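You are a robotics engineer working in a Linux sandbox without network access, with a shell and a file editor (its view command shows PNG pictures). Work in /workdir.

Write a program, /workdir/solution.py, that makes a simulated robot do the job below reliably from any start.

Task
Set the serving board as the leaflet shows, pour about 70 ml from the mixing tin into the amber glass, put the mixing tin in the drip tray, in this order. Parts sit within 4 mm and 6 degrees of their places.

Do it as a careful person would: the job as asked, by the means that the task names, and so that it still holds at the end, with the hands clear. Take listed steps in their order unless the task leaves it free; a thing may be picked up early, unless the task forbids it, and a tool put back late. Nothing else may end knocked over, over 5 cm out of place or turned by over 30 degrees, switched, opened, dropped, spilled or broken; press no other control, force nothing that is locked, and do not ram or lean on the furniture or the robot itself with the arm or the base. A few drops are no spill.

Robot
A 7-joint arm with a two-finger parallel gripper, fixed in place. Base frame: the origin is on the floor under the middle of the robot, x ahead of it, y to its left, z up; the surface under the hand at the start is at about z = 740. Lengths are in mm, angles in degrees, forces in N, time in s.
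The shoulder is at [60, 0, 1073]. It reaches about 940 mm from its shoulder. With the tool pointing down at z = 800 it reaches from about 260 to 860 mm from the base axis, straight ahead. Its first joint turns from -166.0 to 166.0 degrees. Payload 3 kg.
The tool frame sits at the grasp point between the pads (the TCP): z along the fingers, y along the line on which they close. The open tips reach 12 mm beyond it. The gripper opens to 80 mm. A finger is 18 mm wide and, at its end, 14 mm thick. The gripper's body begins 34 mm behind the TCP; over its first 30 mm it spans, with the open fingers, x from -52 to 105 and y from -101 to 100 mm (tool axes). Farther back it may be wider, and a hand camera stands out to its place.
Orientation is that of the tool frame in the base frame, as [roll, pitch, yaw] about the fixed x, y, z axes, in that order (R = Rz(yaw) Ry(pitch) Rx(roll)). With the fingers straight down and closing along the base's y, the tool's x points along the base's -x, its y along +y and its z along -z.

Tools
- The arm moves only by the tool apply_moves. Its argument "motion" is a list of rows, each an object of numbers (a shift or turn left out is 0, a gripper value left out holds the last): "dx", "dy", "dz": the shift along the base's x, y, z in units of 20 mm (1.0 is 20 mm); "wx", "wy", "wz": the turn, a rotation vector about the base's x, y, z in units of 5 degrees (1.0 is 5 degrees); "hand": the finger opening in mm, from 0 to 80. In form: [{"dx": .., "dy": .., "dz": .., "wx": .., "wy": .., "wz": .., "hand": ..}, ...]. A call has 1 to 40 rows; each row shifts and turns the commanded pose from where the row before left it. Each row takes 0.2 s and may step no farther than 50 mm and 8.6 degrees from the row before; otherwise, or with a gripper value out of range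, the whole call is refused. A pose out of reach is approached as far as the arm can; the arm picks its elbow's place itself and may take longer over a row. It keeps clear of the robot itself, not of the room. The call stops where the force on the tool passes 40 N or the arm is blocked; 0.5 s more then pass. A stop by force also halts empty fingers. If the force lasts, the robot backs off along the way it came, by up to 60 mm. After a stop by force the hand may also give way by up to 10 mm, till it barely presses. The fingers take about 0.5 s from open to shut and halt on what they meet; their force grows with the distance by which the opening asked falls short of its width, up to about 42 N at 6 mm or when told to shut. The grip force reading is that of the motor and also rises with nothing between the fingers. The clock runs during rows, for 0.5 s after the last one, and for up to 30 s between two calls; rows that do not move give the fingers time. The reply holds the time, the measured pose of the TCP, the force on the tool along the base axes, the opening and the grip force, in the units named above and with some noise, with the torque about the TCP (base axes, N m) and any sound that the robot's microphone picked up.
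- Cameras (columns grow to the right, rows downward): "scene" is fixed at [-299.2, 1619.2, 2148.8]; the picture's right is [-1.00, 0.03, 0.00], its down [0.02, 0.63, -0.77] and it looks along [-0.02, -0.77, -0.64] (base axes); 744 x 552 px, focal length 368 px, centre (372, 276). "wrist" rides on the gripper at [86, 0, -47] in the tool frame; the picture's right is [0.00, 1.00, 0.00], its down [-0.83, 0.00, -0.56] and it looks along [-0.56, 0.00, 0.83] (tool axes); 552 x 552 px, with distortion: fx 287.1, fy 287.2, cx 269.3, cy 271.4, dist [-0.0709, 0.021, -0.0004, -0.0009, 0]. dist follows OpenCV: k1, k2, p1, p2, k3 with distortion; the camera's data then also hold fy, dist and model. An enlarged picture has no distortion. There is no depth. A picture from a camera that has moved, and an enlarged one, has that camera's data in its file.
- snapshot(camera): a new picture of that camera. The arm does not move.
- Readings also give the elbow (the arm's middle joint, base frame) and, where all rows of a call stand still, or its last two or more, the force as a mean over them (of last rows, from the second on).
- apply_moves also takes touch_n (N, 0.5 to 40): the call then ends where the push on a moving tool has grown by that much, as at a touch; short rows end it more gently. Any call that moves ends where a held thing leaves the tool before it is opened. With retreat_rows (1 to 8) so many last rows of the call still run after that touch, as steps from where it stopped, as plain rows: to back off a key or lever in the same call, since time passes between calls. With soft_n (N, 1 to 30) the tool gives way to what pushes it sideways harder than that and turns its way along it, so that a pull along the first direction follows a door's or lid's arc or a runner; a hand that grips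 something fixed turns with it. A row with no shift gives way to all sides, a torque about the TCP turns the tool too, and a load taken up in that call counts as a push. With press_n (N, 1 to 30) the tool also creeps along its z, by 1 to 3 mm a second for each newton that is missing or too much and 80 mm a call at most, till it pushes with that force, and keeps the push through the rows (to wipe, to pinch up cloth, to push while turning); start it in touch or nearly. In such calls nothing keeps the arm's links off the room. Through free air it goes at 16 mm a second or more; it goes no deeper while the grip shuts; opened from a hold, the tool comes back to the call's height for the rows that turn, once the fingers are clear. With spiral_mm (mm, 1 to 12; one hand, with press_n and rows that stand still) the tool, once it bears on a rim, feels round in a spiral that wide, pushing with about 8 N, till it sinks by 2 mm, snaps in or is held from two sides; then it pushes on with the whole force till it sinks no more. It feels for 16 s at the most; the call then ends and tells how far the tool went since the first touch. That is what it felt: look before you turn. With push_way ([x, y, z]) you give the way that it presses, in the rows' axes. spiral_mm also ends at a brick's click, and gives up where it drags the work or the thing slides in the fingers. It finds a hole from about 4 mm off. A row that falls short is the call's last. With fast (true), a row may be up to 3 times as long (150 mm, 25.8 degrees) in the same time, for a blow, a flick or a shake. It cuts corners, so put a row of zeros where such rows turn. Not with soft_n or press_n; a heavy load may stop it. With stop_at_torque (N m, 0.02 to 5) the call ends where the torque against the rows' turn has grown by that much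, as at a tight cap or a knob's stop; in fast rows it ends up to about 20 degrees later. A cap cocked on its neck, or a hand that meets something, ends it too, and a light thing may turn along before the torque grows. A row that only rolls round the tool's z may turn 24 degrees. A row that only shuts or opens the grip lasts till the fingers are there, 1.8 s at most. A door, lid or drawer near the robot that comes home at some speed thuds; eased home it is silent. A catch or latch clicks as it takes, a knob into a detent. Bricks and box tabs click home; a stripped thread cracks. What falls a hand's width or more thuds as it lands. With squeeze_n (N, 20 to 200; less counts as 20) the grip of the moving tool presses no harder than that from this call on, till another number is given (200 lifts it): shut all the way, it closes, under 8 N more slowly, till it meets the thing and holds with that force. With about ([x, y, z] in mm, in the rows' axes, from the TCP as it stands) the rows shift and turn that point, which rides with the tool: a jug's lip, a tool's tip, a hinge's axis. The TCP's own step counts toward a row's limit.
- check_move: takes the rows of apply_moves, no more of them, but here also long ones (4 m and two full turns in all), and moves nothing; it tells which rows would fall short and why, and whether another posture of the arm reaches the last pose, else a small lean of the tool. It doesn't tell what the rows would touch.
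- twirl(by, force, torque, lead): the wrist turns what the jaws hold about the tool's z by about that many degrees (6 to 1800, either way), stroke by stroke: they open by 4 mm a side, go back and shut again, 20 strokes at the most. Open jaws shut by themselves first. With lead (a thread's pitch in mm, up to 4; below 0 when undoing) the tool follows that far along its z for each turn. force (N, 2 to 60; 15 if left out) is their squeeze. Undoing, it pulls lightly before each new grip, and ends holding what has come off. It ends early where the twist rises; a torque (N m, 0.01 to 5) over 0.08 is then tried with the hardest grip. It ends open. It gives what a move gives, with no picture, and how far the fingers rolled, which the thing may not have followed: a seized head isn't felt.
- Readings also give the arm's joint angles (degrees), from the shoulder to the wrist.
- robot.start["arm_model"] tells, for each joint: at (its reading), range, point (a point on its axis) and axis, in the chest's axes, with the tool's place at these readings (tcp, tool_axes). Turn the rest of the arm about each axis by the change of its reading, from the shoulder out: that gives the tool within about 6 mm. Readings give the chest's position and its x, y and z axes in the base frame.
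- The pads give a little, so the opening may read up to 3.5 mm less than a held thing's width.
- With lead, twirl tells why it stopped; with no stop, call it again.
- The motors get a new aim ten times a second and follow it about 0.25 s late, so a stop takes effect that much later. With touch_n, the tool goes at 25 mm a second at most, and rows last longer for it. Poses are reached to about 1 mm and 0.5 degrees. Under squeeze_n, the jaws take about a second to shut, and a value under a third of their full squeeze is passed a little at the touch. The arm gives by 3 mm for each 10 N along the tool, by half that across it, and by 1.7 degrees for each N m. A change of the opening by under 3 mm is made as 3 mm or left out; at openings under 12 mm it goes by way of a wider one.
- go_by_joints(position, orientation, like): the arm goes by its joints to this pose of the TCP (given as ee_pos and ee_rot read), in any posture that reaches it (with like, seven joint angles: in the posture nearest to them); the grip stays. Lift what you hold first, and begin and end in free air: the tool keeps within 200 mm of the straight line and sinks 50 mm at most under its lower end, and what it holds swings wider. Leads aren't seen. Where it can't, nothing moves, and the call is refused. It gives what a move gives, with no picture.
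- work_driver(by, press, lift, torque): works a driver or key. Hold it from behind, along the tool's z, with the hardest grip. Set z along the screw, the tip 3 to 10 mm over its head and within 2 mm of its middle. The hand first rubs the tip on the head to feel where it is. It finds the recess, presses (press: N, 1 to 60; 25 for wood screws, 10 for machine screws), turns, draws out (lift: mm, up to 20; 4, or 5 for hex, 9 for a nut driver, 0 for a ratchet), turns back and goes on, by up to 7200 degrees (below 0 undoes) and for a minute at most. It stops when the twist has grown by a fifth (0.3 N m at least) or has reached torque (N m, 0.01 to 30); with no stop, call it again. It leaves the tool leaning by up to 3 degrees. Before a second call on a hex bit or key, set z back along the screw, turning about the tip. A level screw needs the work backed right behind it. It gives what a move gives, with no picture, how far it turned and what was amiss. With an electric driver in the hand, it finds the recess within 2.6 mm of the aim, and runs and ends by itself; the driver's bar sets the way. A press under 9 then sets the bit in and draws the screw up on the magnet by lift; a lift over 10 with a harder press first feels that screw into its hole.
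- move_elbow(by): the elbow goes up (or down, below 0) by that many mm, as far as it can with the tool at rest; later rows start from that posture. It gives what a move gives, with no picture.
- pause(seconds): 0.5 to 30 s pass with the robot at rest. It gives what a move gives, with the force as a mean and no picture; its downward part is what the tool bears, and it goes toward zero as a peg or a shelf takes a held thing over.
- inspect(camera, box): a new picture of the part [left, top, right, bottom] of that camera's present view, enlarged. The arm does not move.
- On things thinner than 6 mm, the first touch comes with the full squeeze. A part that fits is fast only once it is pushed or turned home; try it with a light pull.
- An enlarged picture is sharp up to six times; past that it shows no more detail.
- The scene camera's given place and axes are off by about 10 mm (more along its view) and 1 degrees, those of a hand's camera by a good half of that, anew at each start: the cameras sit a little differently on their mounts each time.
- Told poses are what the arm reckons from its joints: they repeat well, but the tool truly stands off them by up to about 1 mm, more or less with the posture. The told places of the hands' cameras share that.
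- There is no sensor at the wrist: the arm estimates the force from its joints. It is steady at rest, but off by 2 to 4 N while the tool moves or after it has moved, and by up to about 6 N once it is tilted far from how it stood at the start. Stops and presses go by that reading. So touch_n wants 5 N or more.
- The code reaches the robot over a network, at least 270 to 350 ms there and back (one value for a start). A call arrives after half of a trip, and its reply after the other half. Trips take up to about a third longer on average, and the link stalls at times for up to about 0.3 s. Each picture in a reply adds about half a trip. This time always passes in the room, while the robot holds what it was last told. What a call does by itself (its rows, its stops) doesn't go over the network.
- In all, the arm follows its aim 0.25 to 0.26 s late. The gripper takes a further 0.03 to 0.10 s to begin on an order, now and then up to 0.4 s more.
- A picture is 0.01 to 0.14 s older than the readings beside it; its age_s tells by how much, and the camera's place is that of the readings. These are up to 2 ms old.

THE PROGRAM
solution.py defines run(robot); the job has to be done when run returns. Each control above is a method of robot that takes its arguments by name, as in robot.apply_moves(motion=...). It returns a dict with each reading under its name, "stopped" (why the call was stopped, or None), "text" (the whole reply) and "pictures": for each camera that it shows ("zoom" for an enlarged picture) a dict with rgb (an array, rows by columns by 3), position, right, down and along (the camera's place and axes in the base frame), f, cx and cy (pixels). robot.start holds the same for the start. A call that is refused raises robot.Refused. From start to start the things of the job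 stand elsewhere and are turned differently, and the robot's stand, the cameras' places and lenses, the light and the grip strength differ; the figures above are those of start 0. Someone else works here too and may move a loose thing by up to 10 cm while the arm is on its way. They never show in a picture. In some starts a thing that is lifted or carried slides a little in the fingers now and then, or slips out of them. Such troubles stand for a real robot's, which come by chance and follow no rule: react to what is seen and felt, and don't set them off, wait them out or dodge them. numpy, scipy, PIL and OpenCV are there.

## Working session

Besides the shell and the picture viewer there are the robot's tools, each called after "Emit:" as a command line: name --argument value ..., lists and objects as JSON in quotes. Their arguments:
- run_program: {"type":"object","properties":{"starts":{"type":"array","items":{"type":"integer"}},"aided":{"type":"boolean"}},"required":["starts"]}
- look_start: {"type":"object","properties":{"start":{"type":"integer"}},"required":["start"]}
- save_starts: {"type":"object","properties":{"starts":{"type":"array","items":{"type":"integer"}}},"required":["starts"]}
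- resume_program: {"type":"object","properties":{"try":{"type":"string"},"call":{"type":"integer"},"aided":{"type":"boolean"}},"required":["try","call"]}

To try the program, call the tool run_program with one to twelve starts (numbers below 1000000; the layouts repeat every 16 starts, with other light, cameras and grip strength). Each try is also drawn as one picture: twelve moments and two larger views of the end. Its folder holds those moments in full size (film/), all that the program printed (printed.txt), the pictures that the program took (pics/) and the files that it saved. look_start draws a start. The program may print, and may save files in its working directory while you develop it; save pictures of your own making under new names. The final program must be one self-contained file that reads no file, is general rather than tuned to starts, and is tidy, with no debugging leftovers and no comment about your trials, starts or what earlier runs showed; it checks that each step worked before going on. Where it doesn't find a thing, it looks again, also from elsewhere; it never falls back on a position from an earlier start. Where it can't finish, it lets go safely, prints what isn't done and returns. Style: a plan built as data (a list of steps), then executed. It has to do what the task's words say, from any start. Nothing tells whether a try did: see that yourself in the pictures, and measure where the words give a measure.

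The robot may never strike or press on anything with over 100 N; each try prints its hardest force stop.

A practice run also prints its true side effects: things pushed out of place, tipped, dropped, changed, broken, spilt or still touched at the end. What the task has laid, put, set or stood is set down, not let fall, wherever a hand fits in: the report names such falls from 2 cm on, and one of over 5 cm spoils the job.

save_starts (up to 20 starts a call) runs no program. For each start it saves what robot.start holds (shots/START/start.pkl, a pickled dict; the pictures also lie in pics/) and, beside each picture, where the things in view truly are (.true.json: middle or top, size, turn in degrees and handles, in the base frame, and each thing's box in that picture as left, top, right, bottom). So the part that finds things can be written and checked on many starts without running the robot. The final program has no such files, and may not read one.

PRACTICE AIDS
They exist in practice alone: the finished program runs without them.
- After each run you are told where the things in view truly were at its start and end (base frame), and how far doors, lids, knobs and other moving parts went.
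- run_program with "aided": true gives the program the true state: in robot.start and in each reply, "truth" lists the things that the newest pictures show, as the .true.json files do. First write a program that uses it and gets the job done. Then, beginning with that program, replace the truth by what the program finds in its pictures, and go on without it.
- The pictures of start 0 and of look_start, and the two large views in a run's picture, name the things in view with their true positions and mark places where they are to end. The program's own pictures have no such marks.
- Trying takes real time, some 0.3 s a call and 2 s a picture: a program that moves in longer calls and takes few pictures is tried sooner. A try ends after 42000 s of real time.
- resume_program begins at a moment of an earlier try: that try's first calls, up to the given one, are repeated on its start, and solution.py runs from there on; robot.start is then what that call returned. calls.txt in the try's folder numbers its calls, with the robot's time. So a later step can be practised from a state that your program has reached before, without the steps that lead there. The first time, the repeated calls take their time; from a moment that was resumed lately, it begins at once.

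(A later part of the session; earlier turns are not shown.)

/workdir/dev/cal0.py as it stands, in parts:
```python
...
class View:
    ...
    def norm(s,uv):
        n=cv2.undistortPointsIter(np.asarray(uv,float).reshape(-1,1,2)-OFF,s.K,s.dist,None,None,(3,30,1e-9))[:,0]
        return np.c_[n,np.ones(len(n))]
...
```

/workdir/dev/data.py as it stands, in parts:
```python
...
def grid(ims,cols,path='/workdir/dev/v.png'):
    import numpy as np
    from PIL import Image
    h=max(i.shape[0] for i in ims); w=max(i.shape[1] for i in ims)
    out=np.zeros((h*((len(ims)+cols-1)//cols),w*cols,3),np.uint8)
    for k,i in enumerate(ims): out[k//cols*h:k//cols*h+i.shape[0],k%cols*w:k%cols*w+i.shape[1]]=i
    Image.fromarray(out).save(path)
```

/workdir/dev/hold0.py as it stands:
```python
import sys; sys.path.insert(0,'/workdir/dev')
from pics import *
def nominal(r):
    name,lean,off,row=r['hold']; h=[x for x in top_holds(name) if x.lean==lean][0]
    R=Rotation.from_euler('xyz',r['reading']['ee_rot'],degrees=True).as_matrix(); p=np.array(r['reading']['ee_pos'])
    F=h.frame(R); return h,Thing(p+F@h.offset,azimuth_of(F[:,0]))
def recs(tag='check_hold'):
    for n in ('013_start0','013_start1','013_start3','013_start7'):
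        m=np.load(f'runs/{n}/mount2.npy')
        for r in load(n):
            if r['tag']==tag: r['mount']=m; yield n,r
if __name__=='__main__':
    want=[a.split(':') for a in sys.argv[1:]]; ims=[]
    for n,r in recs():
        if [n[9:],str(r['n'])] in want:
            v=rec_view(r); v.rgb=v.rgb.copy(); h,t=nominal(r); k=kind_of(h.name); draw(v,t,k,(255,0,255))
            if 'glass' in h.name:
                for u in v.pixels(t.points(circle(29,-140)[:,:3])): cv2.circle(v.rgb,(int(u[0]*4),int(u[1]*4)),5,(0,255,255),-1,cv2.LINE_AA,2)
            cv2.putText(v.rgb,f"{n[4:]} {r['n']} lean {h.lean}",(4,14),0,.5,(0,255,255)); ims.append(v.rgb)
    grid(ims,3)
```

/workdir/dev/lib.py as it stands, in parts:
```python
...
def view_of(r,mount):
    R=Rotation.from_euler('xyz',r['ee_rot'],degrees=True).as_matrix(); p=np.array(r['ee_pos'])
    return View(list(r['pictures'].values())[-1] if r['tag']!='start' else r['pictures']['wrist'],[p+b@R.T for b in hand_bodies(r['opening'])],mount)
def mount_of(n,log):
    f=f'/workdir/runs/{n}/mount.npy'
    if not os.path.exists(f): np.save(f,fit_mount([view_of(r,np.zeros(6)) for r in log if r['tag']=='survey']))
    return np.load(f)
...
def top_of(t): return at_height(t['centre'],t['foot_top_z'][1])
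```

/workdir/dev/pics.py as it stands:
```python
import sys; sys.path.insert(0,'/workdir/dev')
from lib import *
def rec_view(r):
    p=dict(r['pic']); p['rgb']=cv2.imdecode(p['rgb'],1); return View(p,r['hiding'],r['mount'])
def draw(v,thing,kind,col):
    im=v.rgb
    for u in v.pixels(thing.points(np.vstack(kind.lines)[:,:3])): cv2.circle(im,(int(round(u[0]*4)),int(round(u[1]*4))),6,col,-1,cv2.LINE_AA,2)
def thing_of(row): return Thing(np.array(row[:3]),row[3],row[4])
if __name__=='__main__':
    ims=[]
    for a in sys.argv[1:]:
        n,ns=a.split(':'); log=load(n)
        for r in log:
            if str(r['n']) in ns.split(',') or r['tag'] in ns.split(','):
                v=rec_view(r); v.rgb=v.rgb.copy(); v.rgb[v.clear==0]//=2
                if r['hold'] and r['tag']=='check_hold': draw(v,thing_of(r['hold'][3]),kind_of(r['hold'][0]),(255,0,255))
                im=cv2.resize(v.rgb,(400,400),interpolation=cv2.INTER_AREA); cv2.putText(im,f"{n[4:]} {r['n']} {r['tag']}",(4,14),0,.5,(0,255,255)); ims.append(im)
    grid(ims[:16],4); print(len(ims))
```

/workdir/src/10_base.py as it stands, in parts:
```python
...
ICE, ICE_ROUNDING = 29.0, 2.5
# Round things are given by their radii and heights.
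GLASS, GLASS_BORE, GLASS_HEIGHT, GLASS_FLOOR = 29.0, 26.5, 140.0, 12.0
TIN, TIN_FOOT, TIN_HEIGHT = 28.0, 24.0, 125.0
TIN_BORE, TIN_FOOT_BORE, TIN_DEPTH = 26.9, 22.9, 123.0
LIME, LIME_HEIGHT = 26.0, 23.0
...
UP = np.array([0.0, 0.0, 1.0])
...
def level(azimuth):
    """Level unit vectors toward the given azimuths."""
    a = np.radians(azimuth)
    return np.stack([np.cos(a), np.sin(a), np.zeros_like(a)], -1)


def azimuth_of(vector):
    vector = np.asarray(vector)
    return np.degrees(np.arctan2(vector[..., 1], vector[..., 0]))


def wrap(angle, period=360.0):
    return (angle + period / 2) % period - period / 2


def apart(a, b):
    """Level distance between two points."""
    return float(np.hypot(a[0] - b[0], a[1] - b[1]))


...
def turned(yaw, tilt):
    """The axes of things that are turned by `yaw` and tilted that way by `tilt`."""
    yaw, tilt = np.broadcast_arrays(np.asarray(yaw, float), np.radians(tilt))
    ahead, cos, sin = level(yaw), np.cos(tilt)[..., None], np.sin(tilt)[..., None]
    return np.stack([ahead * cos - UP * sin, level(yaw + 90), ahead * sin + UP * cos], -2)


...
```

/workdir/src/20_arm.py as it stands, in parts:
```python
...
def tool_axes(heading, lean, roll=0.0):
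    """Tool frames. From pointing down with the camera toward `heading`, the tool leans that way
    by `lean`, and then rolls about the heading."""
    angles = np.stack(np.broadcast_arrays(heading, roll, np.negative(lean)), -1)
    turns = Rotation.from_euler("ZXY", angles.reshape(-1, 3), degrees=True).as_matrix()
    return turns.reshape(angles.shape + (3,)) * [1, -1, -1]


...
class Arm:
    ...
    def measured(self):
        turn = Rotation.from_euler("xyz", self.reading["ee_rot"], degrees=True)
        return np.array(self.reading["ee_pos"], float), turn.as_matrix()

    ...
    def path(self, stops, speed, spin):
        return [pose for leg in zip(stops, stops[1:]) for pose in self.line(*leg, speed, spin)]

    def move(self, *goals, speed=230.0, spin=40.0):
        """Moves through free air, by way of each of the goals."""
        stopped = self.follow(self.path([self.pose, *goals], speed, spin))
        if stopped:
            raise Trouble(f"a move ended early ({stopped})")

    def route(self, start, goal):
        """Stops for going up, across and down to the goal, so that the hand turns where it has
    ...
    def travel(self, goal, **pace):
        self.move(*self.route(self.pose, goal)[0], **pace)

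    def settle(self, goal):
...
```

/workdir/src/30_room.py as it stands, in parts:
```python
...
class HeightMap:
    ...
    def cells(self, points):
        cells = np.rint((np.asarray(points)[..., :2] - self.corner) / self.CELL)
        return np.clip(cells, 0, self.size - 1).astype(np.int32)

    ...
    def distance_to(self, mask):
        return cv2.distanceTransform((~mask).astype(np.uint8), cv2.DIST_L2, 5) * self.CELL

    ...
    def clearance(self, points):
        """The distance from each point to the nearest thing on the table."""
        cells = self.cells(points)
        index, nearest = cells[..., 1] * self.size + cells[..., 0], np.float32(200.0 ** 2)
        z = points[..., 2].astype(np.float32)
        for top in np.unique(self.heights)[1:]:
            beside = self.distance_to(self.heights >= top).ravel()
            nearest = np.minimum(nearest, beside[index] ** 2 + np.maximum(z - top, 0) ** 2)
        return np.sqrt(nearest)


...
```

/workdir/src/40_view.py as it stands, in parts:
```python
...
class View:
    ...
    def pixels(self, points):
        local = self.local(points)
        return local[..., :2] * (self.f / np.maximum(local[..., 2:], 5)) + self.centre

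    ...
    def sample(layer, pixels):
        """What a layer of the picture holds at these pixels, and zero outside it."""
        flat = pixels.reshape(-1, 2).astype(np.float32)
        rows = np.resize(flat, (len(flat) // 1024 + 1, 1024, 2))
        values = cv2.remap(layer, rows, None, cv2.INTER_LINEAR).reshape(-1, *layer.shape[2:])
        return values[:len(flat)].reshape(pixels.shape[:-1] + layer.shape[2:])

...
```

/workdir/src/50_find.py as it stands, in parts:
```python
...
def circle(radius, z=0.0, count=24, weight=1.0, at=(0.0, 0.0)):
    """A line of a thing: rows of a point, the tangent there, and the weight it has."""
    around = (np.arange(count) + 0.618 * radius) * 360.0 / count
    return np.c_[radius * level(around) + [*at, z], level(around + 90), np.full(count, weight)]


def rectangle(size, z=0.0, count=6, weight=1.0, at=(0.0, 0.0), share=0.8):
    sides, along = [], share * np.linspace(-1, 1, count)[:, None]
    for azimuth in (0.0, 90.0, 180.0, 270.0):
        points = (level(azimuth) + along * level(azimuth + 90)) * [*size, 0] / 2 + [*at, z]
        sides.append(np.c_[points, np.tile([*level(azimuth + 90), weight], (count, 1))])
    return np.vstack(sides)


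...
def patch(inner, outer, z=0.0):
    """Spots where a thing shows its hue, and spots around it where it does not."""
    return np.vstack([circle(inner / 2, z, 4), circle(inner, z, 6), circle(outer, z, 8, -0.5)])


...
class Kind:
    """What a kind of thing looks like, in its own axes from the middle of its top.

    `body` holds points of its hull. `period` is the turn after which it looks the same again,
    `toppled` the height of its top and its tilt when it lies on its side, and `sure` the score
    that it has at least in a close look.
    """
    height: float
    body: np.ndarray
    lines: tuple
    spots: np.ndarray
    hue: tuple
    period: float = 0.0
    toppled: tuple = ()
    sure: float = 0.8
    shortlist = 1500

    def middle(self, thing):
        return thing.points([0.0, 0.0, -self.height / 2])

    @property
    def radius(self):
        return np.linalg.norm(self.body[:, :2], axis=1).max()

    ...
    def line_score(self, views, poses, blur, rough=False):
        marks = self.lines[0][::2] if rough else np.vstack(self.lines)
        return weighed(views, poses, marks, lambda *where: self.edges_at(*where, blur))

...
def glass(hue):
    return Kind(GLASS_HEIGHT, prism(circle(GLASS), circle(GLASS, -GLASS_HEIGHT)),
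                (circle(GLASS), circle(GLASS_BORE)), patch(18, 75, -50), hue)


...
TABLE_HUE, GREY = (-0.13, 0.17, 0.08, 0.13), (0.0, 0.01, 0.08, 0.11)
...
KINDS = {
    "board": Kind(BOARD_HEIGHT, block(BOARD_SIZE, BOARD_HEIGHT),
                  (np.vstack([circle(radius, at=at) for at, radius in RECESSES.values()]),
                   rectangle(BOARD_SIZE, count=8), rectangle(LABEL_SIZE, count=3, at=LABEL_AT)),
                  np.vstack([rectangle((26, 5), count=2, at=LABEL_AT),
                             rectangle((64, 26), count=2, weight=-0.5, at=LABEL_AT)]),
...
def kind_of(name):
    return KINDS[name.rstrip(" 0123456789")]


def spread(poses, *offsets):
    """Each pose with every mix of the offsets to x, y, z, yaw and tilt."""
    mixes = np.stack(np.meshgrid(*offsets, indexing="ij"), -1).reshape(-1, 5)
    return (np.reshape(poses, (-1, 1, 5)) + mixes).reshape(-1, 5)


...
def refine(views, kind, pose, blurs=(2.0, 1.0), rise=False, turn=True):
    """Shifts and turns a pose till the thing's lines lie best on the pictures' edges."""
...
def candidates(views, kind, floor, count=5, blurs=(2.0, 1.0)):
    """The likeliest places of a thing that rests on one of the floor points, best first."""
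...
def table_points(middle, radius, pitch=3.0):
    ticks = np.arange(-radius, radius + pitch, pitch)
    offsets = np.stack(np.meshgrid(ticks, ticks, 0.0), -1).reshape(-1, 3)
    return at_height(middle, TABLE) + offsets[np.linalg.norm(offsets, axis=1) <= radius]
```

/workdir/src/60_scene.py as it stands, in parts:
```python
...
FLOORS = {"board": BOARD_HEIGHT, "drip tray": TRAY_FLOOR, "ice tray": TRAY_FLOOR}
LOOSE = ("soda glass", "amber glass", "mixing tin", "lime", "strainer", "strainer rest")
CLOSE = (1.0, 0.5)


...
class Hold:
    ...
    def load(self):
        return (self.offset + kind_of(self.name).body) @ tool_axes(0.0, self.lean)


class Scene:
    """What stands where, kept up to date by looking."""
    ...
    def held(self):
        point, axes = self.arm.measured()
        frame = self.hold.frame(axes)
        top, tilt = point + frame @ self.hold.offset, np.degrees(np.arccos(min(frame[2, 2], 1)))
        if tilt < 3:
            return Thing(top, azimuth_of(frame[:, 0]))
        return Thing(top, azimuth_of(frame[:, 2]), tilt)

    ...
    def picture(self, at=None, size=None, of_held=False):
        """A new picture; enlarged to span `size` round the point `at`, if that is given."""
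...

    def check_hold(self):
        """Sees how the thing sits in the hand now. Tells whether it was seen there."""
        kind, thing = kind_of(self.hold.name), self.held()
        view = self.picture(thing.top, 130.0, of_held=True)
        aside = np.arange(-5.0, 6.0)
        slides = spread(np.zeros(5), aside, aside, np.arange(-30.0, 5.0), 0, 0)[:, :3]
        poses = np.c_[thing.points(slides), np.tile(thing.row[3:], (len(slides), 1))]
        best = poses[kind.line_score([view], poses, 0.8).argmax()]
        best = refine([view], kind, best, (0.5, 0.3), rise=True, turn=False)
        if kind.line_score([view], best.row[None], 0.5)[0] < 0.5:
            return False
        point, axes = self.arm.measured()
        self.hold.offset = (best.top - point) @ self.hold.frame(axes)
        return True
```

View /workdir/dev/v.png

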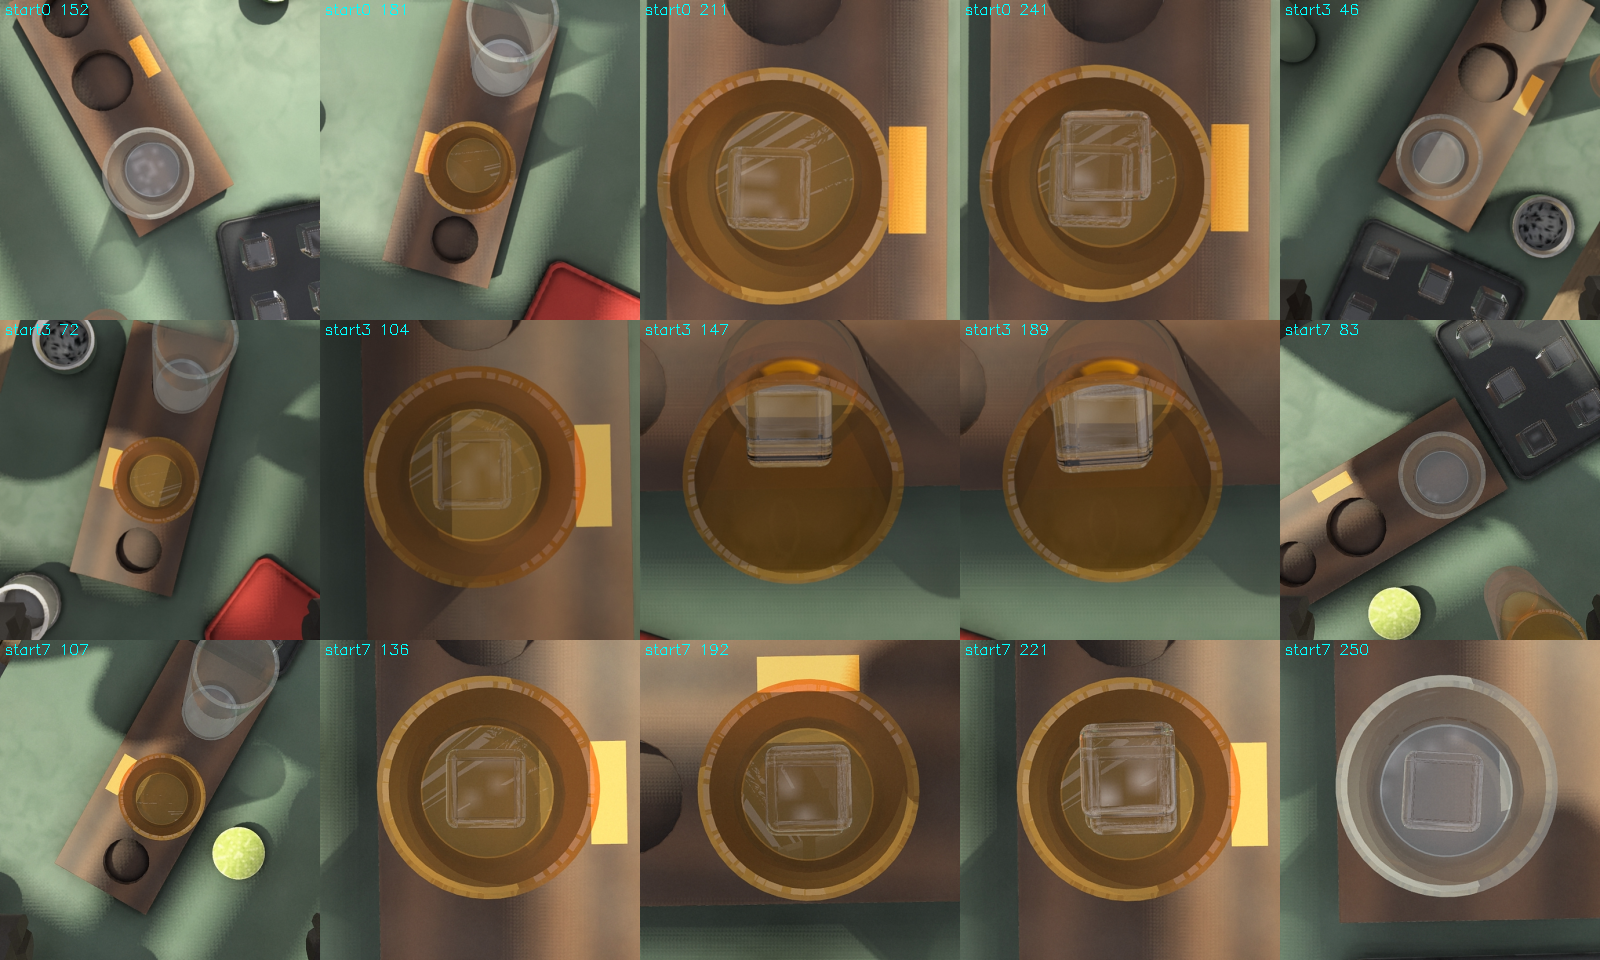

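```bash
cd /workdir; cat > dev/rim.py <<'E'
import sys; sys.path.insert(0,'/workdir/dev')
from hold0 import *
from scipy.signal import find_peaks
np.set_printoptions(precision=2)
R=np.arange(22,32,.05)
def prof(v,top):
    P=top+R[:,None,None]*level(np.arange(0,360,3.)); u=v.pixels(P); L=v.sample(v.logs,u); c=v.sample(v.clear,u).min(0)
    g=np.linalg.norm(gaussian_filter1d(L,3,axis=0,order=1),axis=2); p=(g*c).sum(1)/c.sum(); i=find_peaks(p/p.max(),prominence=.15)[0]; return R[i],p[i]/p.max()
for n,r in recs('look_down_on'):
    v=rec_view(r)
    for name in ('soda glass','amber glass'):
        row=r['things'][name].copy(); row[2]=892
        if apart(row,v.eye)<25:
            t=refine([v],KINDS[name],row,(2,1,.5)); print(n,name,'down',*prof(v,t.top))
for name in ('soda glass','amber glass','mixing tin','lime','strainer'):
  for n in SETS[:7]:
    log=load(n); m=mount_of(n,log)
    for r in log:
        if r['tag']==name+' near':
            v=view_of(r,m); t=[t for t in r['truth'] if NAMES.get(t['name'],t['name'])==name][0]
            if t['tilt']<5: u=refine([v],KINDS[name],np.r_[top_of(t),0,0],(2,1,.5)); print(n,name,*prof(v,u.top),u.top-top_of(t))
E
python dev/rim.py
```

```text
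013_start0 soda glass down [25.75 28.95] [0.68 1.  ]
013_start0 amber glass down [25.75 28.95] [1.   0.52]
013_start0 amber glass down [25.85 27.5  28.9 ] [1.   0.26 0.59]
013_start0 amber glass down [25.85 27.5  28.9 ] [1.   0.26 0.62]
013_start3 soda glass down [26.   27.75 29.25] [0.64 0.23 1.  ]
013_start3 amber glass down [25.6  28.65] [0.85 1.  ]
013_start3 amber glass down [26.1  27.45 28.75] [0.81 0.61 1.  ]
013_start7 soda glass down [25.7 28.8] [0.46 1.  ]
013_start7 amber glass down [25.75 27.4  28.8 ] [1.   0.32 0.8 ]
013_start7 amber glass down [25.95 27.3  29.  ] [1.   0.33 0.82]
013_start7 amber glass down [25.5  27.15 29.05] [1.   0.45 0.91]
013_start7 amber glass down [25.85 27.45 28.85] [1.   0.33 0.82]
013_start7 soda glass down [25.75 28.8 ] [0.6 1. ]
009_start0 soda glass [22.2  26.05 28.5 ] [0.33 0.6  1.  ] [ 0.38 -0.5   0.  ]
012_start17 soda glass [25.7  28.85] [0.34 1.  ] [-0.5  -0.62  0.  ]
009_start2 soda glass [25.9 29. ] [0.43 1.  ] [0.12 0.25 0.  ]
012_start19 soda glass [27.7  30.85] [1.  0.8] [-0.25  0.5   0.  ]
012_start20 soda glass [24.85 27.95 29.3 ] [0.3  1.   0.43] [ 0.88 -1.38  0.  ]
012_start21 soda glass [25.7 28.9] [0.56 1.  ] [ 0.   -0.38  0.  ]
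009_start0 amber glass [22.6  24.75 26.45] [0.84 0.82 1.  ] [1.12 1.25 0.  ]
012_start17 amber glass [25.5  28.45 29.1 ] [0.64 1.   0.86] [ 0.12 -1.12  0.  ]
009_start2 amber glass [25.55 29.1 ] [0.85 1.  ] [-0.12  0.    0.  ]
009_start3 amber glass [26.05 29.15] [0.67 1.  ] [-1.    1.25  0.  ]
012_start19 amber glass [24.8 26.5 28.1] [0.46 0.54 1.  ] [-1.25  0.25  0.  ]
012_start20 amber glass [26.1  28.85] [0.96 1.  ] [-0.38 -1.    0.  ]
012_start21 amber glass [25.25 29.4 ] [0.82 1.  ] [1.38 0.   0.  ]
009_start0 mixing tin [27.6] [1.] [-0.5  -0.12  0.  ]
012_start17 mixing tin [27.2] [1.] [-0.12  0.    0.  ]
009_start2 mixing tin [26.8  27.75] [0.92 1.  ] [ 0.25 -0.12  0.  ]
009_start3 mixing tin [27.25 28.05] [0.71 1.  ] [-2.62  1.12  0.  ]
012_start19 mixing tin [26.85 27.65] [0.66 1.  ] [0.25 0.75 0.  ]
012_start20 mixing tin [27.15] [1.] [0.5 0.  0. ]
012_start21 mixing tin [26.8  27.85] [0.45 1.  ] [-0.38 -0.38  0.  ]
009_start0 lime [25.95] [1.] [-0.12 -0.62  0.  ]
012_start17 lime [26.] [1.] [ 0.25 -0.62  0.  ]
009_start2 lime [26.2] [1.] [-0.25  0.    0.  ]
012_start19 lime [25.95] [1.] [-0.62  0.38  0.  ]
012_start20 lime [26.] [1.] [ 0.88 -0.5   0.  ]
012_start21 lime [26.] [1.] [0.25 0.38 0.  ]
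012_start17 strainer [26.25 29.3 ] [0.5 1. ] [-0.5  -0.25  0.  ]
009_start2 strainer [25.85 29.15] [0.33 1.  ] [-0.12 -1.12  0.  ]
009_start3 strainer [26.25 29.65] [0.35 1.  ] [-1.  0.  0.]
012_start19 strainer [25.95 29.05] [0.42 1.  ] [-0.12 -0.62  0.  ]
012_start20 strainer [25.95 28.55 29.2 ] [0.67 1.   0.42] [ 1.25 -2.12  0.  ]
012_start21 strainer [26.   29.15] [0.54 1.  ] [ 0.62 -0.38  0.  ]
```

```bash
cd /workdir; sed -i 's/GLASS, GLASS_BORE, GLASS_HEIGHT, GLASS_FLOOR = 29.0, 26.5, 140.0, 12.0/GLASS, GLASS_BORE, GLASS_HEIGHT, GLASS_FLOOR = 28.9, 25.85, 140.0, 12.0/; s/TIN, TIN_FOOT, TIN_HEIGHT = 28.0, 24.0, 125.0/TIN, TIN_FOOT, TIN_HEIGHT = 27.9, 24.0, 125.0/; s/TIN_BORE, TIN_FOOT_BORE, TIN_DEPTH = 26.9, 22.9, 123.0/TIN_BORE, TIN_FOOT_BORE, TIN_DEPTH = 26.8, 22.8, 123.0/' src/10_base.py
cat > dev/exam.py <<'E'
import sys; sys.path.insert(0,'/workdir/dev')
from hold0 import *
np.set_printoptions(precision=2)
for n,r in recs('examine'):
    v=rec_view(r); p=np.array(r['reading']['ee_pos']); R=Rotation.from_euler('xyz',r['reading']['ee_rot'],degrees=True).as_matrix()
    hd,_,lean=Rotation.from_matrix(R*[1,-1,-1]).as_euler('ZXY',True)
    name=min((k for k in r['things'] if k not in FLOORS),key=lambda k:apart(r['things'][k],p)); k=kind_of(name); row=r['things'][name]
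    t=min((t for t in r['truth'] if 'centre' in t),key=lambda t:apart(t['centre'],p))
    c=candidates([v],k,table_points(row,26,1.5)+UP*(row[2]-k.height-740),3,CLOSE)
    print(n[9:],r['n'],name,'lean',round(-lean),'score',round(c[0].score,2),round(c[1].score,2) if len(c)>1 else '','err ahead,left',((c[0].top-t['centre'])@turned(hd,0.).T)[:2],round(wrap(c[0].yaw-t['yaw'],90),1) if k.period else '')
E
python dev/exam.py
```

```text
0 25 soda glass lean 10 score 1.26  err ahead,left [0.84 0.39] 
0 61 soda glass lean 10 score 1.25 0.63 err ahead,left [0.66 0.01] 
0 96 soda glass lean 10 score 1.21 0.6 err ahead,left [ 0.09 -0.26] 
0 129 soda glass lean 10 score 1.17 0.58 err ahead,left [ 1.   -0.27] 
0 157 amber glass lean 20 score 1.23 0.57 err ahead,left [ 0.65 -0.14] 
0 186 ice block 4 lean 10 score 1.07 0.62 err ahead,left [1.51 0.7 ] -0.2
0 216 ice block 0 lean 10 score 1.12 0.79 err ahead,left [ 0.68 -0.47] 1.2
0 246 ice block 3 lean 0 score 1.2 0.96 err ahead,left [0.14 0.95] -1.0
0 293 ice block 1 lean 0 score 1.05 0.73 err ahead,left [1.65 0.25] -0.7
1 25 soda glass lean 20 score 1.04  err ahead,left [0.66 0.4 ] 
1 42 soda glass lean -10 score 0.85 0.53 err ahead,left [ 1.02 -1.02] 
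1 77 soda glass lean -10 score 0.81 0.56 err ahead,left [1.38 0.81] 
1 96 soda glass lean 20 score 1.02 0.49 err ahead,left [ 0.6  -0.75] 
1 116 soda glass lean 10 score 0.88  err ahead,left [ 0.69 -0.26] 
1 137 soda glass lean 10 score 1.05  err ahead,left [0.28 0.7 ] 
1 173 soda glass lean 10 score 0.96 0.45 err ahead,left [ 0.5  -0.14] 
1 208 soda glass lean 10 score 1.02 0.49 err ahead,left [ 0.88 -0.13] 
3 25 soda glass lean 40 score 1.15  err ahead,left [-1.27  2.01] 
3 51 amber glass lean 20 score 1.22 0.64 err ahead,left [-0.27 -1.09] 
3 77 ice block 2 lean 10 score 1.39  err ahead,left [1.38 0.98] -0.4
3 109 ice block 4 lean 10 score 1.51  err ahead,left [ 0.14 -0.61] 0.8
3 152 ice block 3 lean 10 score 1.45  err ahead,left [-1.41 -0.74] 0.5
3 194 ice block 5 lean -20 score 0.72 0.69 err ahead,left [-0.34 -0.1 ] -0.5
3 213 ice block 2 lean -20 score 0.84 0.49 err ahead,left [ 0.8  -0.14] 0.5
7 25 soda glass lean 30 score 1.13 0.52 err ahead,left [-0.86  0.29] 
7 64 soda glass lean 20 score 1.07 0.5 err ahead,left [-0.74  0.06] 
7 88 amber glass lean 10 score 1.07 0.47 err ahead,left [-0.29 -1.07] 
7 112 ice block 4 lean 10 score 1.22 0.3 err ahead,left [ 0.1  -0.02] 0.4
7 141 ice block 1 lean 20 score 1.24 0.84 err ahead,left [ 0.1  -0.38] -0.0
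7 197 ice block 3 lean 10 score 1.06 0.53 err ahead,left [-0.05  1.14] 0.8
7 226 ice block 0 lean 0 score 1.17 0.78 err ahead,left [-1.71 -0.83] 1.6
7 255 ice block 2 lean 40 score 1.22  err ahead,left [0.35 0.63] 0.5
7 293 ice block 0 lean 40 score 1.38 0.62 err ahead,left [0.05 1.06] 0.0
```

```bash
cd /workdir; python - <<'E'
def sub(p,*pairs):
    s=open(p).read()
    for a,b in pairs:
        assert s.count(a)==1,(p,a,s.count(a))
        s=s.replace(a,b)
    open(p,'w').write(s)
sub('src/20_arm.py',('''        self.move(*self.route(self.pose, goal)[0], **pace)
''','''        """Goes over everything to the goal, and brings the elbow back up if it has strayed."""
        self.move(*self.route(self.pose, goal)[0], **pace)
        if abs(self.reading["joint angles"][2]) > 15:
            self.reading = self.robot.move_elbow(by=200.0)
'''))
sub('src/30_room.py',('''        """The distance from each point to the nearest thing on the table."""
''','''        """The distance from each point to the nearest thing on the table; below zero inside."""
'''),('''        index, nearest = cells[..., 1] * self.size + cells[..., 0], np.float32(200.0 ** 2)
''','''        index, nearest = cells[..., 1] * self.size + cells[..., 0], np.float32(200.0)
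'''),('''            beside = self.distance_to(self.heights >= top).ravel()
            nearest = np.minimum(nearest, beside[index] ** 2 + np.maximum(z - top, 0) ** 2)
        return np.sqrt(nearest)
''','''            built = self.heights >= top
            beside, above = (self.distance_to(built) - self.distance_to(~built)).flat[index], z - top
            outside = np.hypot(np.maximum(beside, 0), np.maximum(above, 0))
            nearest = np.minimum(nearest, outside + np.minimum(np.maximum(beside, above), 0))
        return nearest
'''))
sub('src/50_find.py',('''    `toppled` the height of its top and its tilt when it lies on its side, and `sure` the score
    that it has at least in a close look.
''','''    `toppled` the height of its top and its tilt when it lies on its side, `sure` the score that
    it has at least in a close look, and `lifted` more lines that show when it is in the hand.
'''),('''    sure: float = 0.8
''','''    sure: float = 0.75
    lifted: tuple = ()
'''),('''(circle(GLASS), circle(GLASS_BORE)), patch(18, 75, -50), hue)''','''(circle(GLASS), circle(GLASS_BORE)), patch(18, 75, -50), hue,
                lifted=(circle(GLASS, -GLASS_HEIGHT),))'''))
s=open('src/60_scene.py').read()
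s=s[:s.index('    def check_hold(self):')]+'''    def check_hold(self):
        """Sees whether the held thing has slid or swung. Tells whether it was seen at all."""
        hold, (point, axes) = self.hold, self.arm.measured()
        view, kind = self.picture(self.held().top, 130.0, of_held=True), kind_of(hold.name)
        kind = replace(kind, lines=kind.lines + kind.lifted)

        def best(changes, blur):
            frames = axes @ tool_axes(0.0, hold.lean + changes[:, 3]).transpose(0, 2, 1)
            tops = point + np.einsum("nij,nj->ni", frames, hold.offset + changes[:, :3])
            tilts = np.degrees(np.arccos(np.minimum(frames[:, 2, 2], 1)))
            scores = kind.line_score([view], np.c_[tops, azimuth_of(frames[..., 2]), tilts], blur)
            return scores.max(), changes[scores.argmax()]

        nearby = np.arange(-1.0, 1.1, 0.25)
        found = best(spread(np.zeros(5), range(-6, 7), 0, range(-30, 5), range(-12, 13, 2), 0), 1.0)
        stayed, moved = (best(spread(change, nearby, 0, nearby, nearby, 0), 0.5)
                         for change in (np.zeros(5), found[1]))
        if moved[0] > max(stayed[0] + 0.15, HELD):
            hold.offset, hold.lean = hold.offset + moved[1][:3], hold.lean + moved[1][3]
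        return max(stayed[0], moved[0]) > HELD
'''
s=s.replace('CLOSE = (1.0, 0.5)\n','CLOSE, HELD = (1.0, 0.5), 0.45\n')
open('src/60_scene.py','w').write(s)
E
cat > dev/hold1.py <<'E'
import sys; sys.path.insert(0,'/workdir/dev')
from hold0 import *
import types
def trial(r,h):
    v=rec_view(r); R=Rotation.from_euler('xyz',r['reading']['ee_rot'],degrees=True).as_matrix(); p=np.array(r['reading']['ee_pos'])
    s=Scene.__new__(Scene); s.hold=h; s.arm=types.SimpleNamespace(measured=lambda:(p,R)); s.picture=lambda *a,**k:v
    got={}
    def tr(f,e,a):
        if f.f_code.co_name=='check_hold':
            def loc(f,e,a):
                if e=='return': got.update(f.f_locals)
                return loc
            return loc
    sys.settrace(tr); ok=s.check_hold(); sys.settrace(None)
    return ok,got['stayed'],got['moved']
if __name__=='__main__':
  for n,r in recs():
    if 'glass' not in r['hold'][0]: continue
    h,_=nominal(r); t=time.time(); ok,a,b=trial(r,copy.deepcopy(h)); t=time.time()-t
    g=copy.deepcopy(h); g.offset=g.offset+[2,0,9.4]; g.lean+=3; ok2,a2,b2=trial(r,g)
    print(n[9:],r['n'],h.name[:5],h.lean,ok,f'{a[0]:.2f}',a[1][[0,2,3]],f'{b[0]:.2f}',b[1][[0,2,3]],'| slid',f'{a2[0]:.2f} {b2[0]:.2f}',(g.offset-h.offset)[[0,2]],g.lean-h.lean,round(t,1))
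E
python dev/hold1.py
```

```text
0 33 soda  10.0 True 0.73 [-1. -1.  1.] 0.73 [-1.2 -1.2  1. ] | slid 0.27 0.70 [-1.2 -1.4] 0.5 0.2
0 37 soda  10.0 True 0.41 [-1.  -0.5  1. ] 0.45 [-1.8 -1.   1. ] | slid 0.26 0.46 [-2.2 -1.4] 1.0 0.2
0 71 soda  10.0 True 0.61 [-0.5 -1.   0.5] 0.65 [-1.2 -1.5  0.5] | slid 0.36 0.58 [ 0.  -0.4] 1.0 0.1
0 104 soda  10.0 True 0.54 [-0.5 -0.8  0.5] 0.56 [-2.  -2.2  0. ] | slid 0.21 0.58 [-3.5 -2.9] 1.25 0.2
0 139 soda  10.0 True 0.65 [-1.  -1.   0.8] 0.65 [-1.2 -1.   0.8] | slid 0.22 0.63 [-0.8 -0.6] 0.75 0.1
0 143 soda  10.0 True 0.55 [ 0.2 -1.   0.5] 0.62 [-0.8 -1.8  0.5] | slid 0.23 0.62 [-0.8 -1.6] 0.5 0.1
0 149 soda  10.0 True 0.74 [-0.2 -1.   1. ] 0.67 [1.2 1.  1.8] | slid 0.40 0.77 [-1.  -1.4] 1.25 0.2
0 167 amber 20.0 True 0.55 [-1.  1.  1.] 0.55 [-1.  1.  1.] | slid 0.37 0.54 [-2.2 -0.6] 0.75 0.2
0 172 amber 20.0 True 0.42 [-1.   0.8  0.2] 0.52 [-2.5 -0.2  1.2] | slid 0.30 0.52 [-2.5 -0.1] 1.25 0.2
0 178 amber 20.0 True 0.50 [-1.   0.5  1. ] 0.69 [-2.5 -0.2  1.2] | slid 0.49 0.69 [-2.2 -0.1] 1.0 0.2
1 52 soda  -10.0 False 0.43 [ 0.5 -0.8  0. ] 0.43 [ 0.5 -0.8  0. ] | slid 0.23 0.58 [3.  7.4] 0.25 0.1
1 147 soda  10.0 True 0.44 [-0.8 -1.   1. ] 0.47 [-1.  -1.5  1. ] | slid 0.20 0.46 [-1.  -1.6] 1.0 0.1
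1 183 soda  10.0 True 0.48 [-1.  -1.   0.2] 0.51 [0.2 1.2 1.8] | slid 0.36 0.56 [-2.8 -1.6] 1.25 0.1
1 215 soda  10.0 False 0.39 [-1.  -0.2  0.5] 0.44 [2. 3. 2.] | slid 0.31 0.44 [2.  9.4] 3.0 0.1
3 33 soda  40.0 True 0.67 [-1.  1.  0.] 0.68 [-1.2  0.8  0. ] | slid 0.35 0.61 [1.5 4.2] 0.75 0.1
3 37 soda  40.0 True 0.71 [-0.8  0.5 -0.5] 0.71 [-0.8  0.5 -0.5] | slid 0.44 0.63 [2.5 4.4] 0.5 0.2
3 43 soda  40.0 True 0.79 [-1.   1.   0.2] 0.80 [-1.   1.2  0.2] | slid 0.59 0.80 [-1.   1.2] 0.25 0.1
3 59 amber 20.0 True 0.65 [-1.   0.   0.5] 0.65 [-1.8 -1.   0.5] | slid 0.44 0.67 [-1.5 -0.6] 0.5 0.1
3 63 amber 20.0 True 0.66 [-1.  -0.2  0.8] 0.57 [-6.8 -3.  11.5] | slid 0.46 0.67 [-1.2 -0.6] 0.75 0.2
3 69 amber 20.0 True 0.70 [-1.  -0.2  0.5] 0.70 [-1.2 -0.5  0.5] | slid 0.44 0.70 [-1.2 -0.6] 0.5 0.2
7 35 soda  30.0 True 0.61 [-1.  -0.8  0.8] 0.64 [-1.8 -1.2  0.8] | slid 0.30 0.64 [-1.5 -1.4] 0.75 0.2
7 39 soda  30.0 True 0.63 [-0.8 -1.   0.8] 0.63 [-0.8 -1.   0.8] | slid 0.27 0.63 [-0.8 -0.9] 0.75 0.1
7 70 soda  20.0 True 0.66 [-1.   0.2  0.5] 0.65 [0.8 0.  2.2] | slid 0.45 0.72 [-2.5 -1.6] 1.0 0.2
7 74 soda  20.0 True 0.59 [-1.   0.8  0.5] 0.67 [-2.2 -1.   0.2] | slid 0.46 0.67 [-2.2 -0.8] 0.25 0.2
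7 80 soda  20.0 True 0.73 [-1.   0.5  0.5] 0.79 [-2.5 -1.   0.5] | slid 0.55 0.78 [-2.2 -0.6] 0.5 0.1
7 94 amber 10.0 True 0.55 [-0.5  0.   1. ] 0.59 [2.5 4.  1.8] | slid 0.35 0.55 [0.  0.6] 1.25 0.2
7 98 amber 10.0 False 0.44 [-0.8 -0.5  1. ] 0.38 [-3.2 -4.2  0.2] | slid 0.17 0.45 [2.  9.4] 3.0 0.2
7 104 amber 10.0 True 0.61 [-0.8 -0.5  0.5] 0.52 [3.  4.5 1.5] | slid 0.32 0.61 [-0.8 -0.6] 0.5 0.1
```

```bash
cd /workdir; cat > dev/ed.py <<'E'
def sub(p,*pairs):
    p='/workdir/'+p; s=open(p).read()
    for a,b in pairs:
        assert s.count(a)==1,(p,a,s.count(a))
        s=s.replace(a,b)
    open(p,'w').write(s)
def between(p,a,b,new):
    p='/workdir/'+p; s=open(p).read(); i=s.index(a); j=s.index(b,i) if b else len(s)
    open(p,'w').write(s[:i]+new+s[j:])
E
cat > dev/ice0.py <<'E'
import sys; sys.path.insert(0,'/workdir/dev')
from hold0 import *
np.set_printoptions(precision=2)
K=KINDS['ice block']
for n,r in recs('look_down_on'):
    v=rec_view(r)
    for name in ('soda glass','amber glass'):
        row=r['things'][name].copy(); row[2]=892
        if apart(row,v.eye)<70:
            g=refine([v],KINDS[name],row,(2,1,.5)); g2=refine([v],KINDS[name],row+[0,0,6,0,0],(2,1,.5),rise=True)
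            tr=sorted([t['centre'] for t in r['truth'] if t['name']=='ice block' and apart(t['centre'],row)<20],key=lambda c:c[2]); out=[]
            for k in range(3):
                P=table_points(g.top,9.,1.)+UP*(24+29*k)
                c=candidates([v],K,P,3,(.7,.4))[0]; sc=K.line_score([v],c.row[None],.4)[0]
                out.append(f"{sc:.2f}"+(str((c.top-tr[k])[:2]) if k<len(tr) else '-'))
            print(n[9:],r['n'],name[:5],round(apart(row,v.eye)),f'{g.score:.2f} z {g2.top[2]:.1f}',len(tr),*out)
E
python dev/ice0.py
```

```text
0 152 soda  6 1.05 z 891.4 0 0.20- 0.35- 0.23-
0 181 amber 8 1.27 z 891.2 0 0.23- 0.35- 0.38-
0 211 amber 7 1.19 z 891.1 1 0.67[ 0.67 -0.81] 0.57- 0.45-
0 241 amber 7 1.17 z 891.1 2 0.54[ -5.55 -13.46] 0.62[ 0.25 -1.46] 0.51-
3 46 soda  3 1.05 z 893.9 0 0.31- 0.37- 0.37-
3 72 amber 4 1.21 z 890.9 0 0.23- 0.33- 0.31-
3 104 amber 1 1.25 z 892.5 1 0.57[ 3.26 -0.78] 0.36- 0.34-
7 83 soda  4 1.07 z 890.5 0 0.16- 0.17- 0.29-
7 107 amber 5 1.30 z 890.9 0 0.29- 0.29- 0.39-
7 136 amber 3 1.26 z 890.9 1 0.80[0.47 0.74] 0.57- 0.58-
7 192 amber 4 1.21 z 890.9 2 0.63[-4.55 -1.46] 0.83[ 1.1  -0.24] 0.69-
7 221 amber 4 1.21 z 891.0 3 0.57[ 5.12 -1.41] 0.54[ 5.82 -5.01] 0.72[0.72 1.41]
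7 250 soda  3 1.20 z 891.0 1 1.01[0.99 1.83] 0.49- 0.45-
```

```bash
cd /workdir; cat > dev/ice1.py <<'E'
import sys; sys.path.insert(0,'/workdir/dev')
from hold0 import *
np.set_printoptions(precision=2)
K=KINDS['ice block']; ims=[]
for n,r in list(recs('drop'))+list(recs('look_down_on')):
    v=rec_view(r)
    if r['reading']['ee_pos'][2]<950 or 'ice' not in (r['hold'] or ['ice'])[0]: continue
    for name in ('soda glass','amber glass'):
        row=r['things'][name].copy(); row[2]=892
        if apart(row,r['reading']['ee_pos'])<20:
            g=refine([v],KINDS[name],row,(2,1,.5)); tg=[t for t in r['truth'] if t['name']==name][0]
            tr=sorted([t['centre'] for t in r['truth'] if t['name']=='ice block' and apart(t['centre'],row)<20 and t['centre'][2]<880],key=lambda c:c[2]); out=[]
            for k in range(3):
                P=table_points(g.top,9.,1.)+UP*(24+29*k)
                c=candidates([v],K,P,3,(.7,.4))[0]; sc=K.line_score([v],c.row[None],.4)[0]
                out.append(f"{sc:.2f}"+(str((c.top-tr[k])[:2]) if k<len(tr) else '-'))
            print(n[9:],r['n'],name[:5],round(apart(row,v.eye)),f'{g.score:.2f}',(g.top-tg['centre'])[:2],len(tr),*out)
            im=cv2.resize(v.rgb,(320,320),interpolation=cv2.INTER_AREA); cv2.putText(im,f"{n[4:]} {r['n']} {len(tr)}",(4,14),0,.5,(0,255,255)); ims.append(im)
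grid(ims[:20],5)
E
python dev/ice1.py
```

```text
0 200 amber 82 1.30 [ 0.52 -0.71] 0 0.29- 0.23- 0.30-
0 230 amber 77 1.25 [ 0.65 -0.83] 1 0.17[ 0.27 -5.91] 0.37- 0.29-
0 304 amber 91 1.17 [ 0.71 -1.17] 2 0.31[  2.91 -10.12] 0.41[ 0.61 -0.35] 0.32-
3 93 amber 82 1.17 [-0.84  0.57] 0 0.27- 0.24- 0.25-
3 122 amber 81 1.23 [-0.71  0.45] 1 0.28[-9.66  3.95] 0.29- 0.23-
3 136 amber 82 1.17 [-0.59 -0.18] 1 0.31[0.19 0.55] 0.27- 0.17-
3 167 amber 82 1.18 [-0.59  0.45] 2 0.33[-2.86 -6.2 ] 0.37[0.31 0.82] 0.24-
3 181 amber 83 1.13 [-0.59 -0.43] 2 0.28[2.49 3.5 ] 0.53[0.06 0.6 ] 0.29-
7 127 amber 78 1.26 [1.9  0.56] 0 0.26- 0.20- 0.27-
7 154 amber 65 0.88 [-2.23  2.44] 1 0.32[ 0.02 -5.34] 0.25- 0.31-
7 167 amber 66 1.17 [1.65 0.44] 1 0.32[-6.48  1.34] 0.21- 0.30-
7 182 amber 65 1.09 [1.27 0.69] 1 0.33[-0.93  5.96] 0.37- 0.31-
7 212 amber 81 1.21 [1.65 0.69] 2 0.30[-7.23  7.74] 0.36[0.6  1.59] 0.36-
7 241 soda  91 1.20 [1.02 0.8 ] 0 0.39- 0.12- 0.14-
7 306 soda  32 0.88 [0.99 1.15] 1 0.78[0.64 1.65] 0.49- 0.77-
3 147 amber 75 1.15 [-0.21 -0.18] 2 0.35[-2.69  6.8 ] 0.38[2.34 0.17] 0.47-
3 189 amber 75 1.12 [-0.21 -0.05] 3 0.29[ 6.66 -1.43] 0.39[3.86 0.57] 0.37[-0.51 -0.98]
```

View /workdir/dev/v.png

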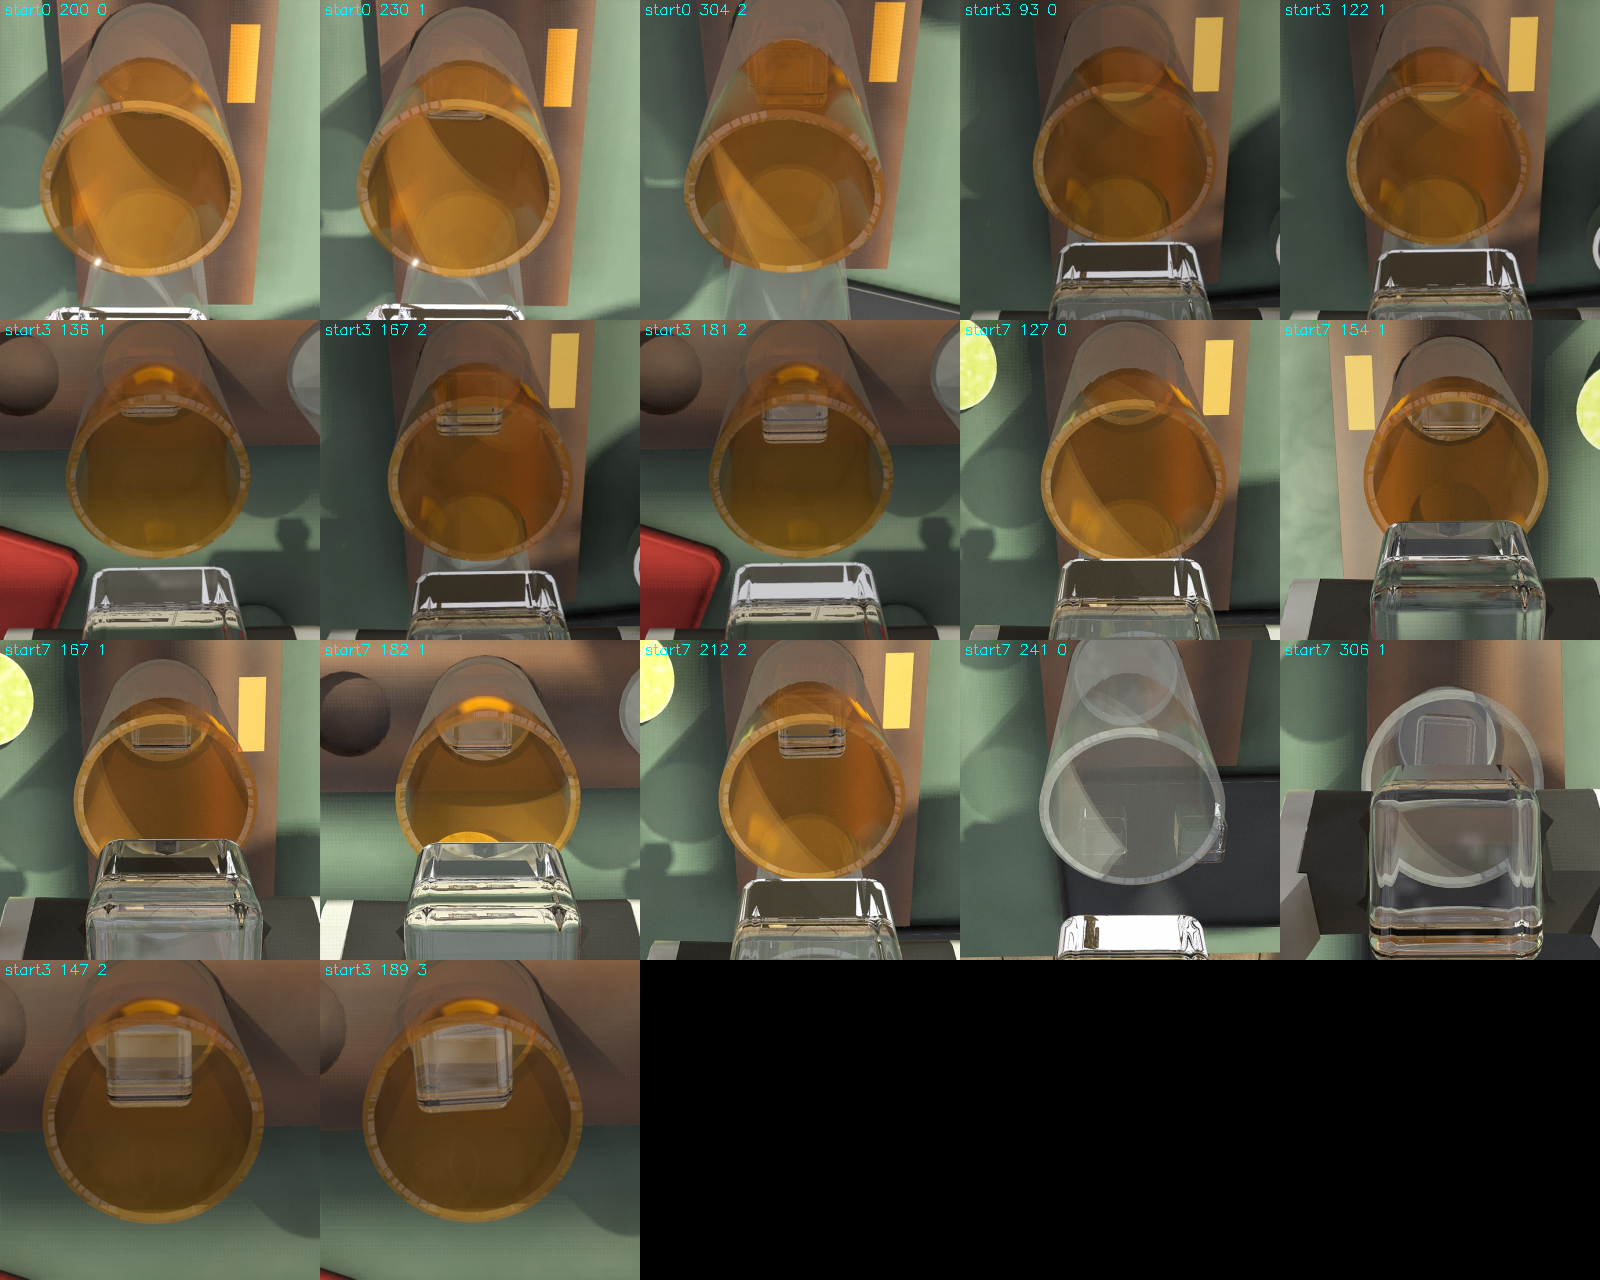

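```bash
cd /workdir; cat > dev/ice0.py <<'E'
import sys; sys.path.insert(0,'/workdir/dev')
from hold0 import *
np.set_printoptions(precision=1)
for L in [(rectangle((29,29),-2.5,8,share=.75),),(rectangle((29,29),-2.5,8,share=.75),rectangle((24,24),0,8,share=.75))]:
  K=Kind(ICE,None,L,patch(9,50),GREY,90.); print()
  for n,r in recs('look_down_on'):
    v=rec_view(r)
    for name in ('soda glass','amber glass'):
        row=r['things'][name].copy(); row[2]=892
        if apart(row,v.eye)<70:
            g=refine([v],KINDS[name],row,(2,1,.5))
            tr=sorted([t['centre'] for t in r['truth'] if t['name']=='ice block' and apart(t['centre'],row)<20],key=lambda c:c[2]); out=[]
            for k in range(3):
                a=np.arange(-9,9.1,.5); P=spread(np.r_[g.top-UP*(128-29*(k+1)),r['things']['board'][3],0],a,a,0,np.arange(-45,45,3.),0)
                s=K.line_score([v],P,.4); c=refine([v],K,P[s.argmax()],(.3,)); sc=K.line_score([v],c.row[None],.3)[0]
                out.append(f"{sc:.2f}"+(str((c.top-tr[k])[:2]) if k<len(tr) else '-'))
            print(n[9:],r['n'],name[:5],len(tr),*out)
E
python dev/ice0.py
```

```text
0 152 soda  0 0.48- 0.50- 0.51-
0 181 amber 0 0.41- 0.45- 0.48-
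0 211 amber 1 0.83[ 0.7 -0.6] 0.58- 0.51-
0 241 amber 2 0.87[ -5.5 -10.6] 0.85[ 0.  -1.4] 0.62-
3 46 soda  0 0.47- 0.56- 0.46-
3 72 amber 0 0.46- 0.56- 0.51-
3 104 amber 1 0.77[1.  1.4] 0.49- 0.54-
7 83 soda  0 0.31- 0.37- 0.38-
7 107 amber 0 0.40- 0.41- 0.39-
7 136 amber 1 0.88[0.7 0.8] 0.65- 0.62-
7 192 amber 2 0.79[-0.5 -0.5] 0.89[1.7 0.4] 0.59-
7 221 amber 3 0.77[ 2.7 -4.3] 0.85[0.9 1.7] 0.93[0.9 1.5]
7 250 soda  1 0.87[1.  1.7] 0.54- 0.68-

0 152 soda  0 0.40- 0.42- 0.36-
0 181 amber 0 0.31- 0.34- 0.39-
0 211 amber 1 0.81[ 0.8 -0.6] 0.63- 0.53-
0 241 amber 2 0.72[ -5.3 -10.6] 0.75[ 0.2 -1.4] 0.62-
3 46 soda  0 0.31- 0.41- 0.40-
3 72 amber 0 0.36- 0.34- 0.39-
3 104 amber 1 0.71[0.8 1.7] 0.60- 0.45-
7 83 soda  0 0.26- 0.28- 0.29-
7 107 amber 0 0.27- 0.30- 0.29-
7 136 amber 1 0.82[0.4 1. ] 0.60- 0.52-
7 192 amber 2 0.74[0.4 0.3] 0.74[1.4 0.6] 0.63-
7 221 amber 3 0.69[ 3.6 -5.3] 0.74[ 5.6 -1.8] 0.76[-0.5  3. ]
7 250 soda  1 0.75[0.9 2. ] 0.61- 0.48-
```

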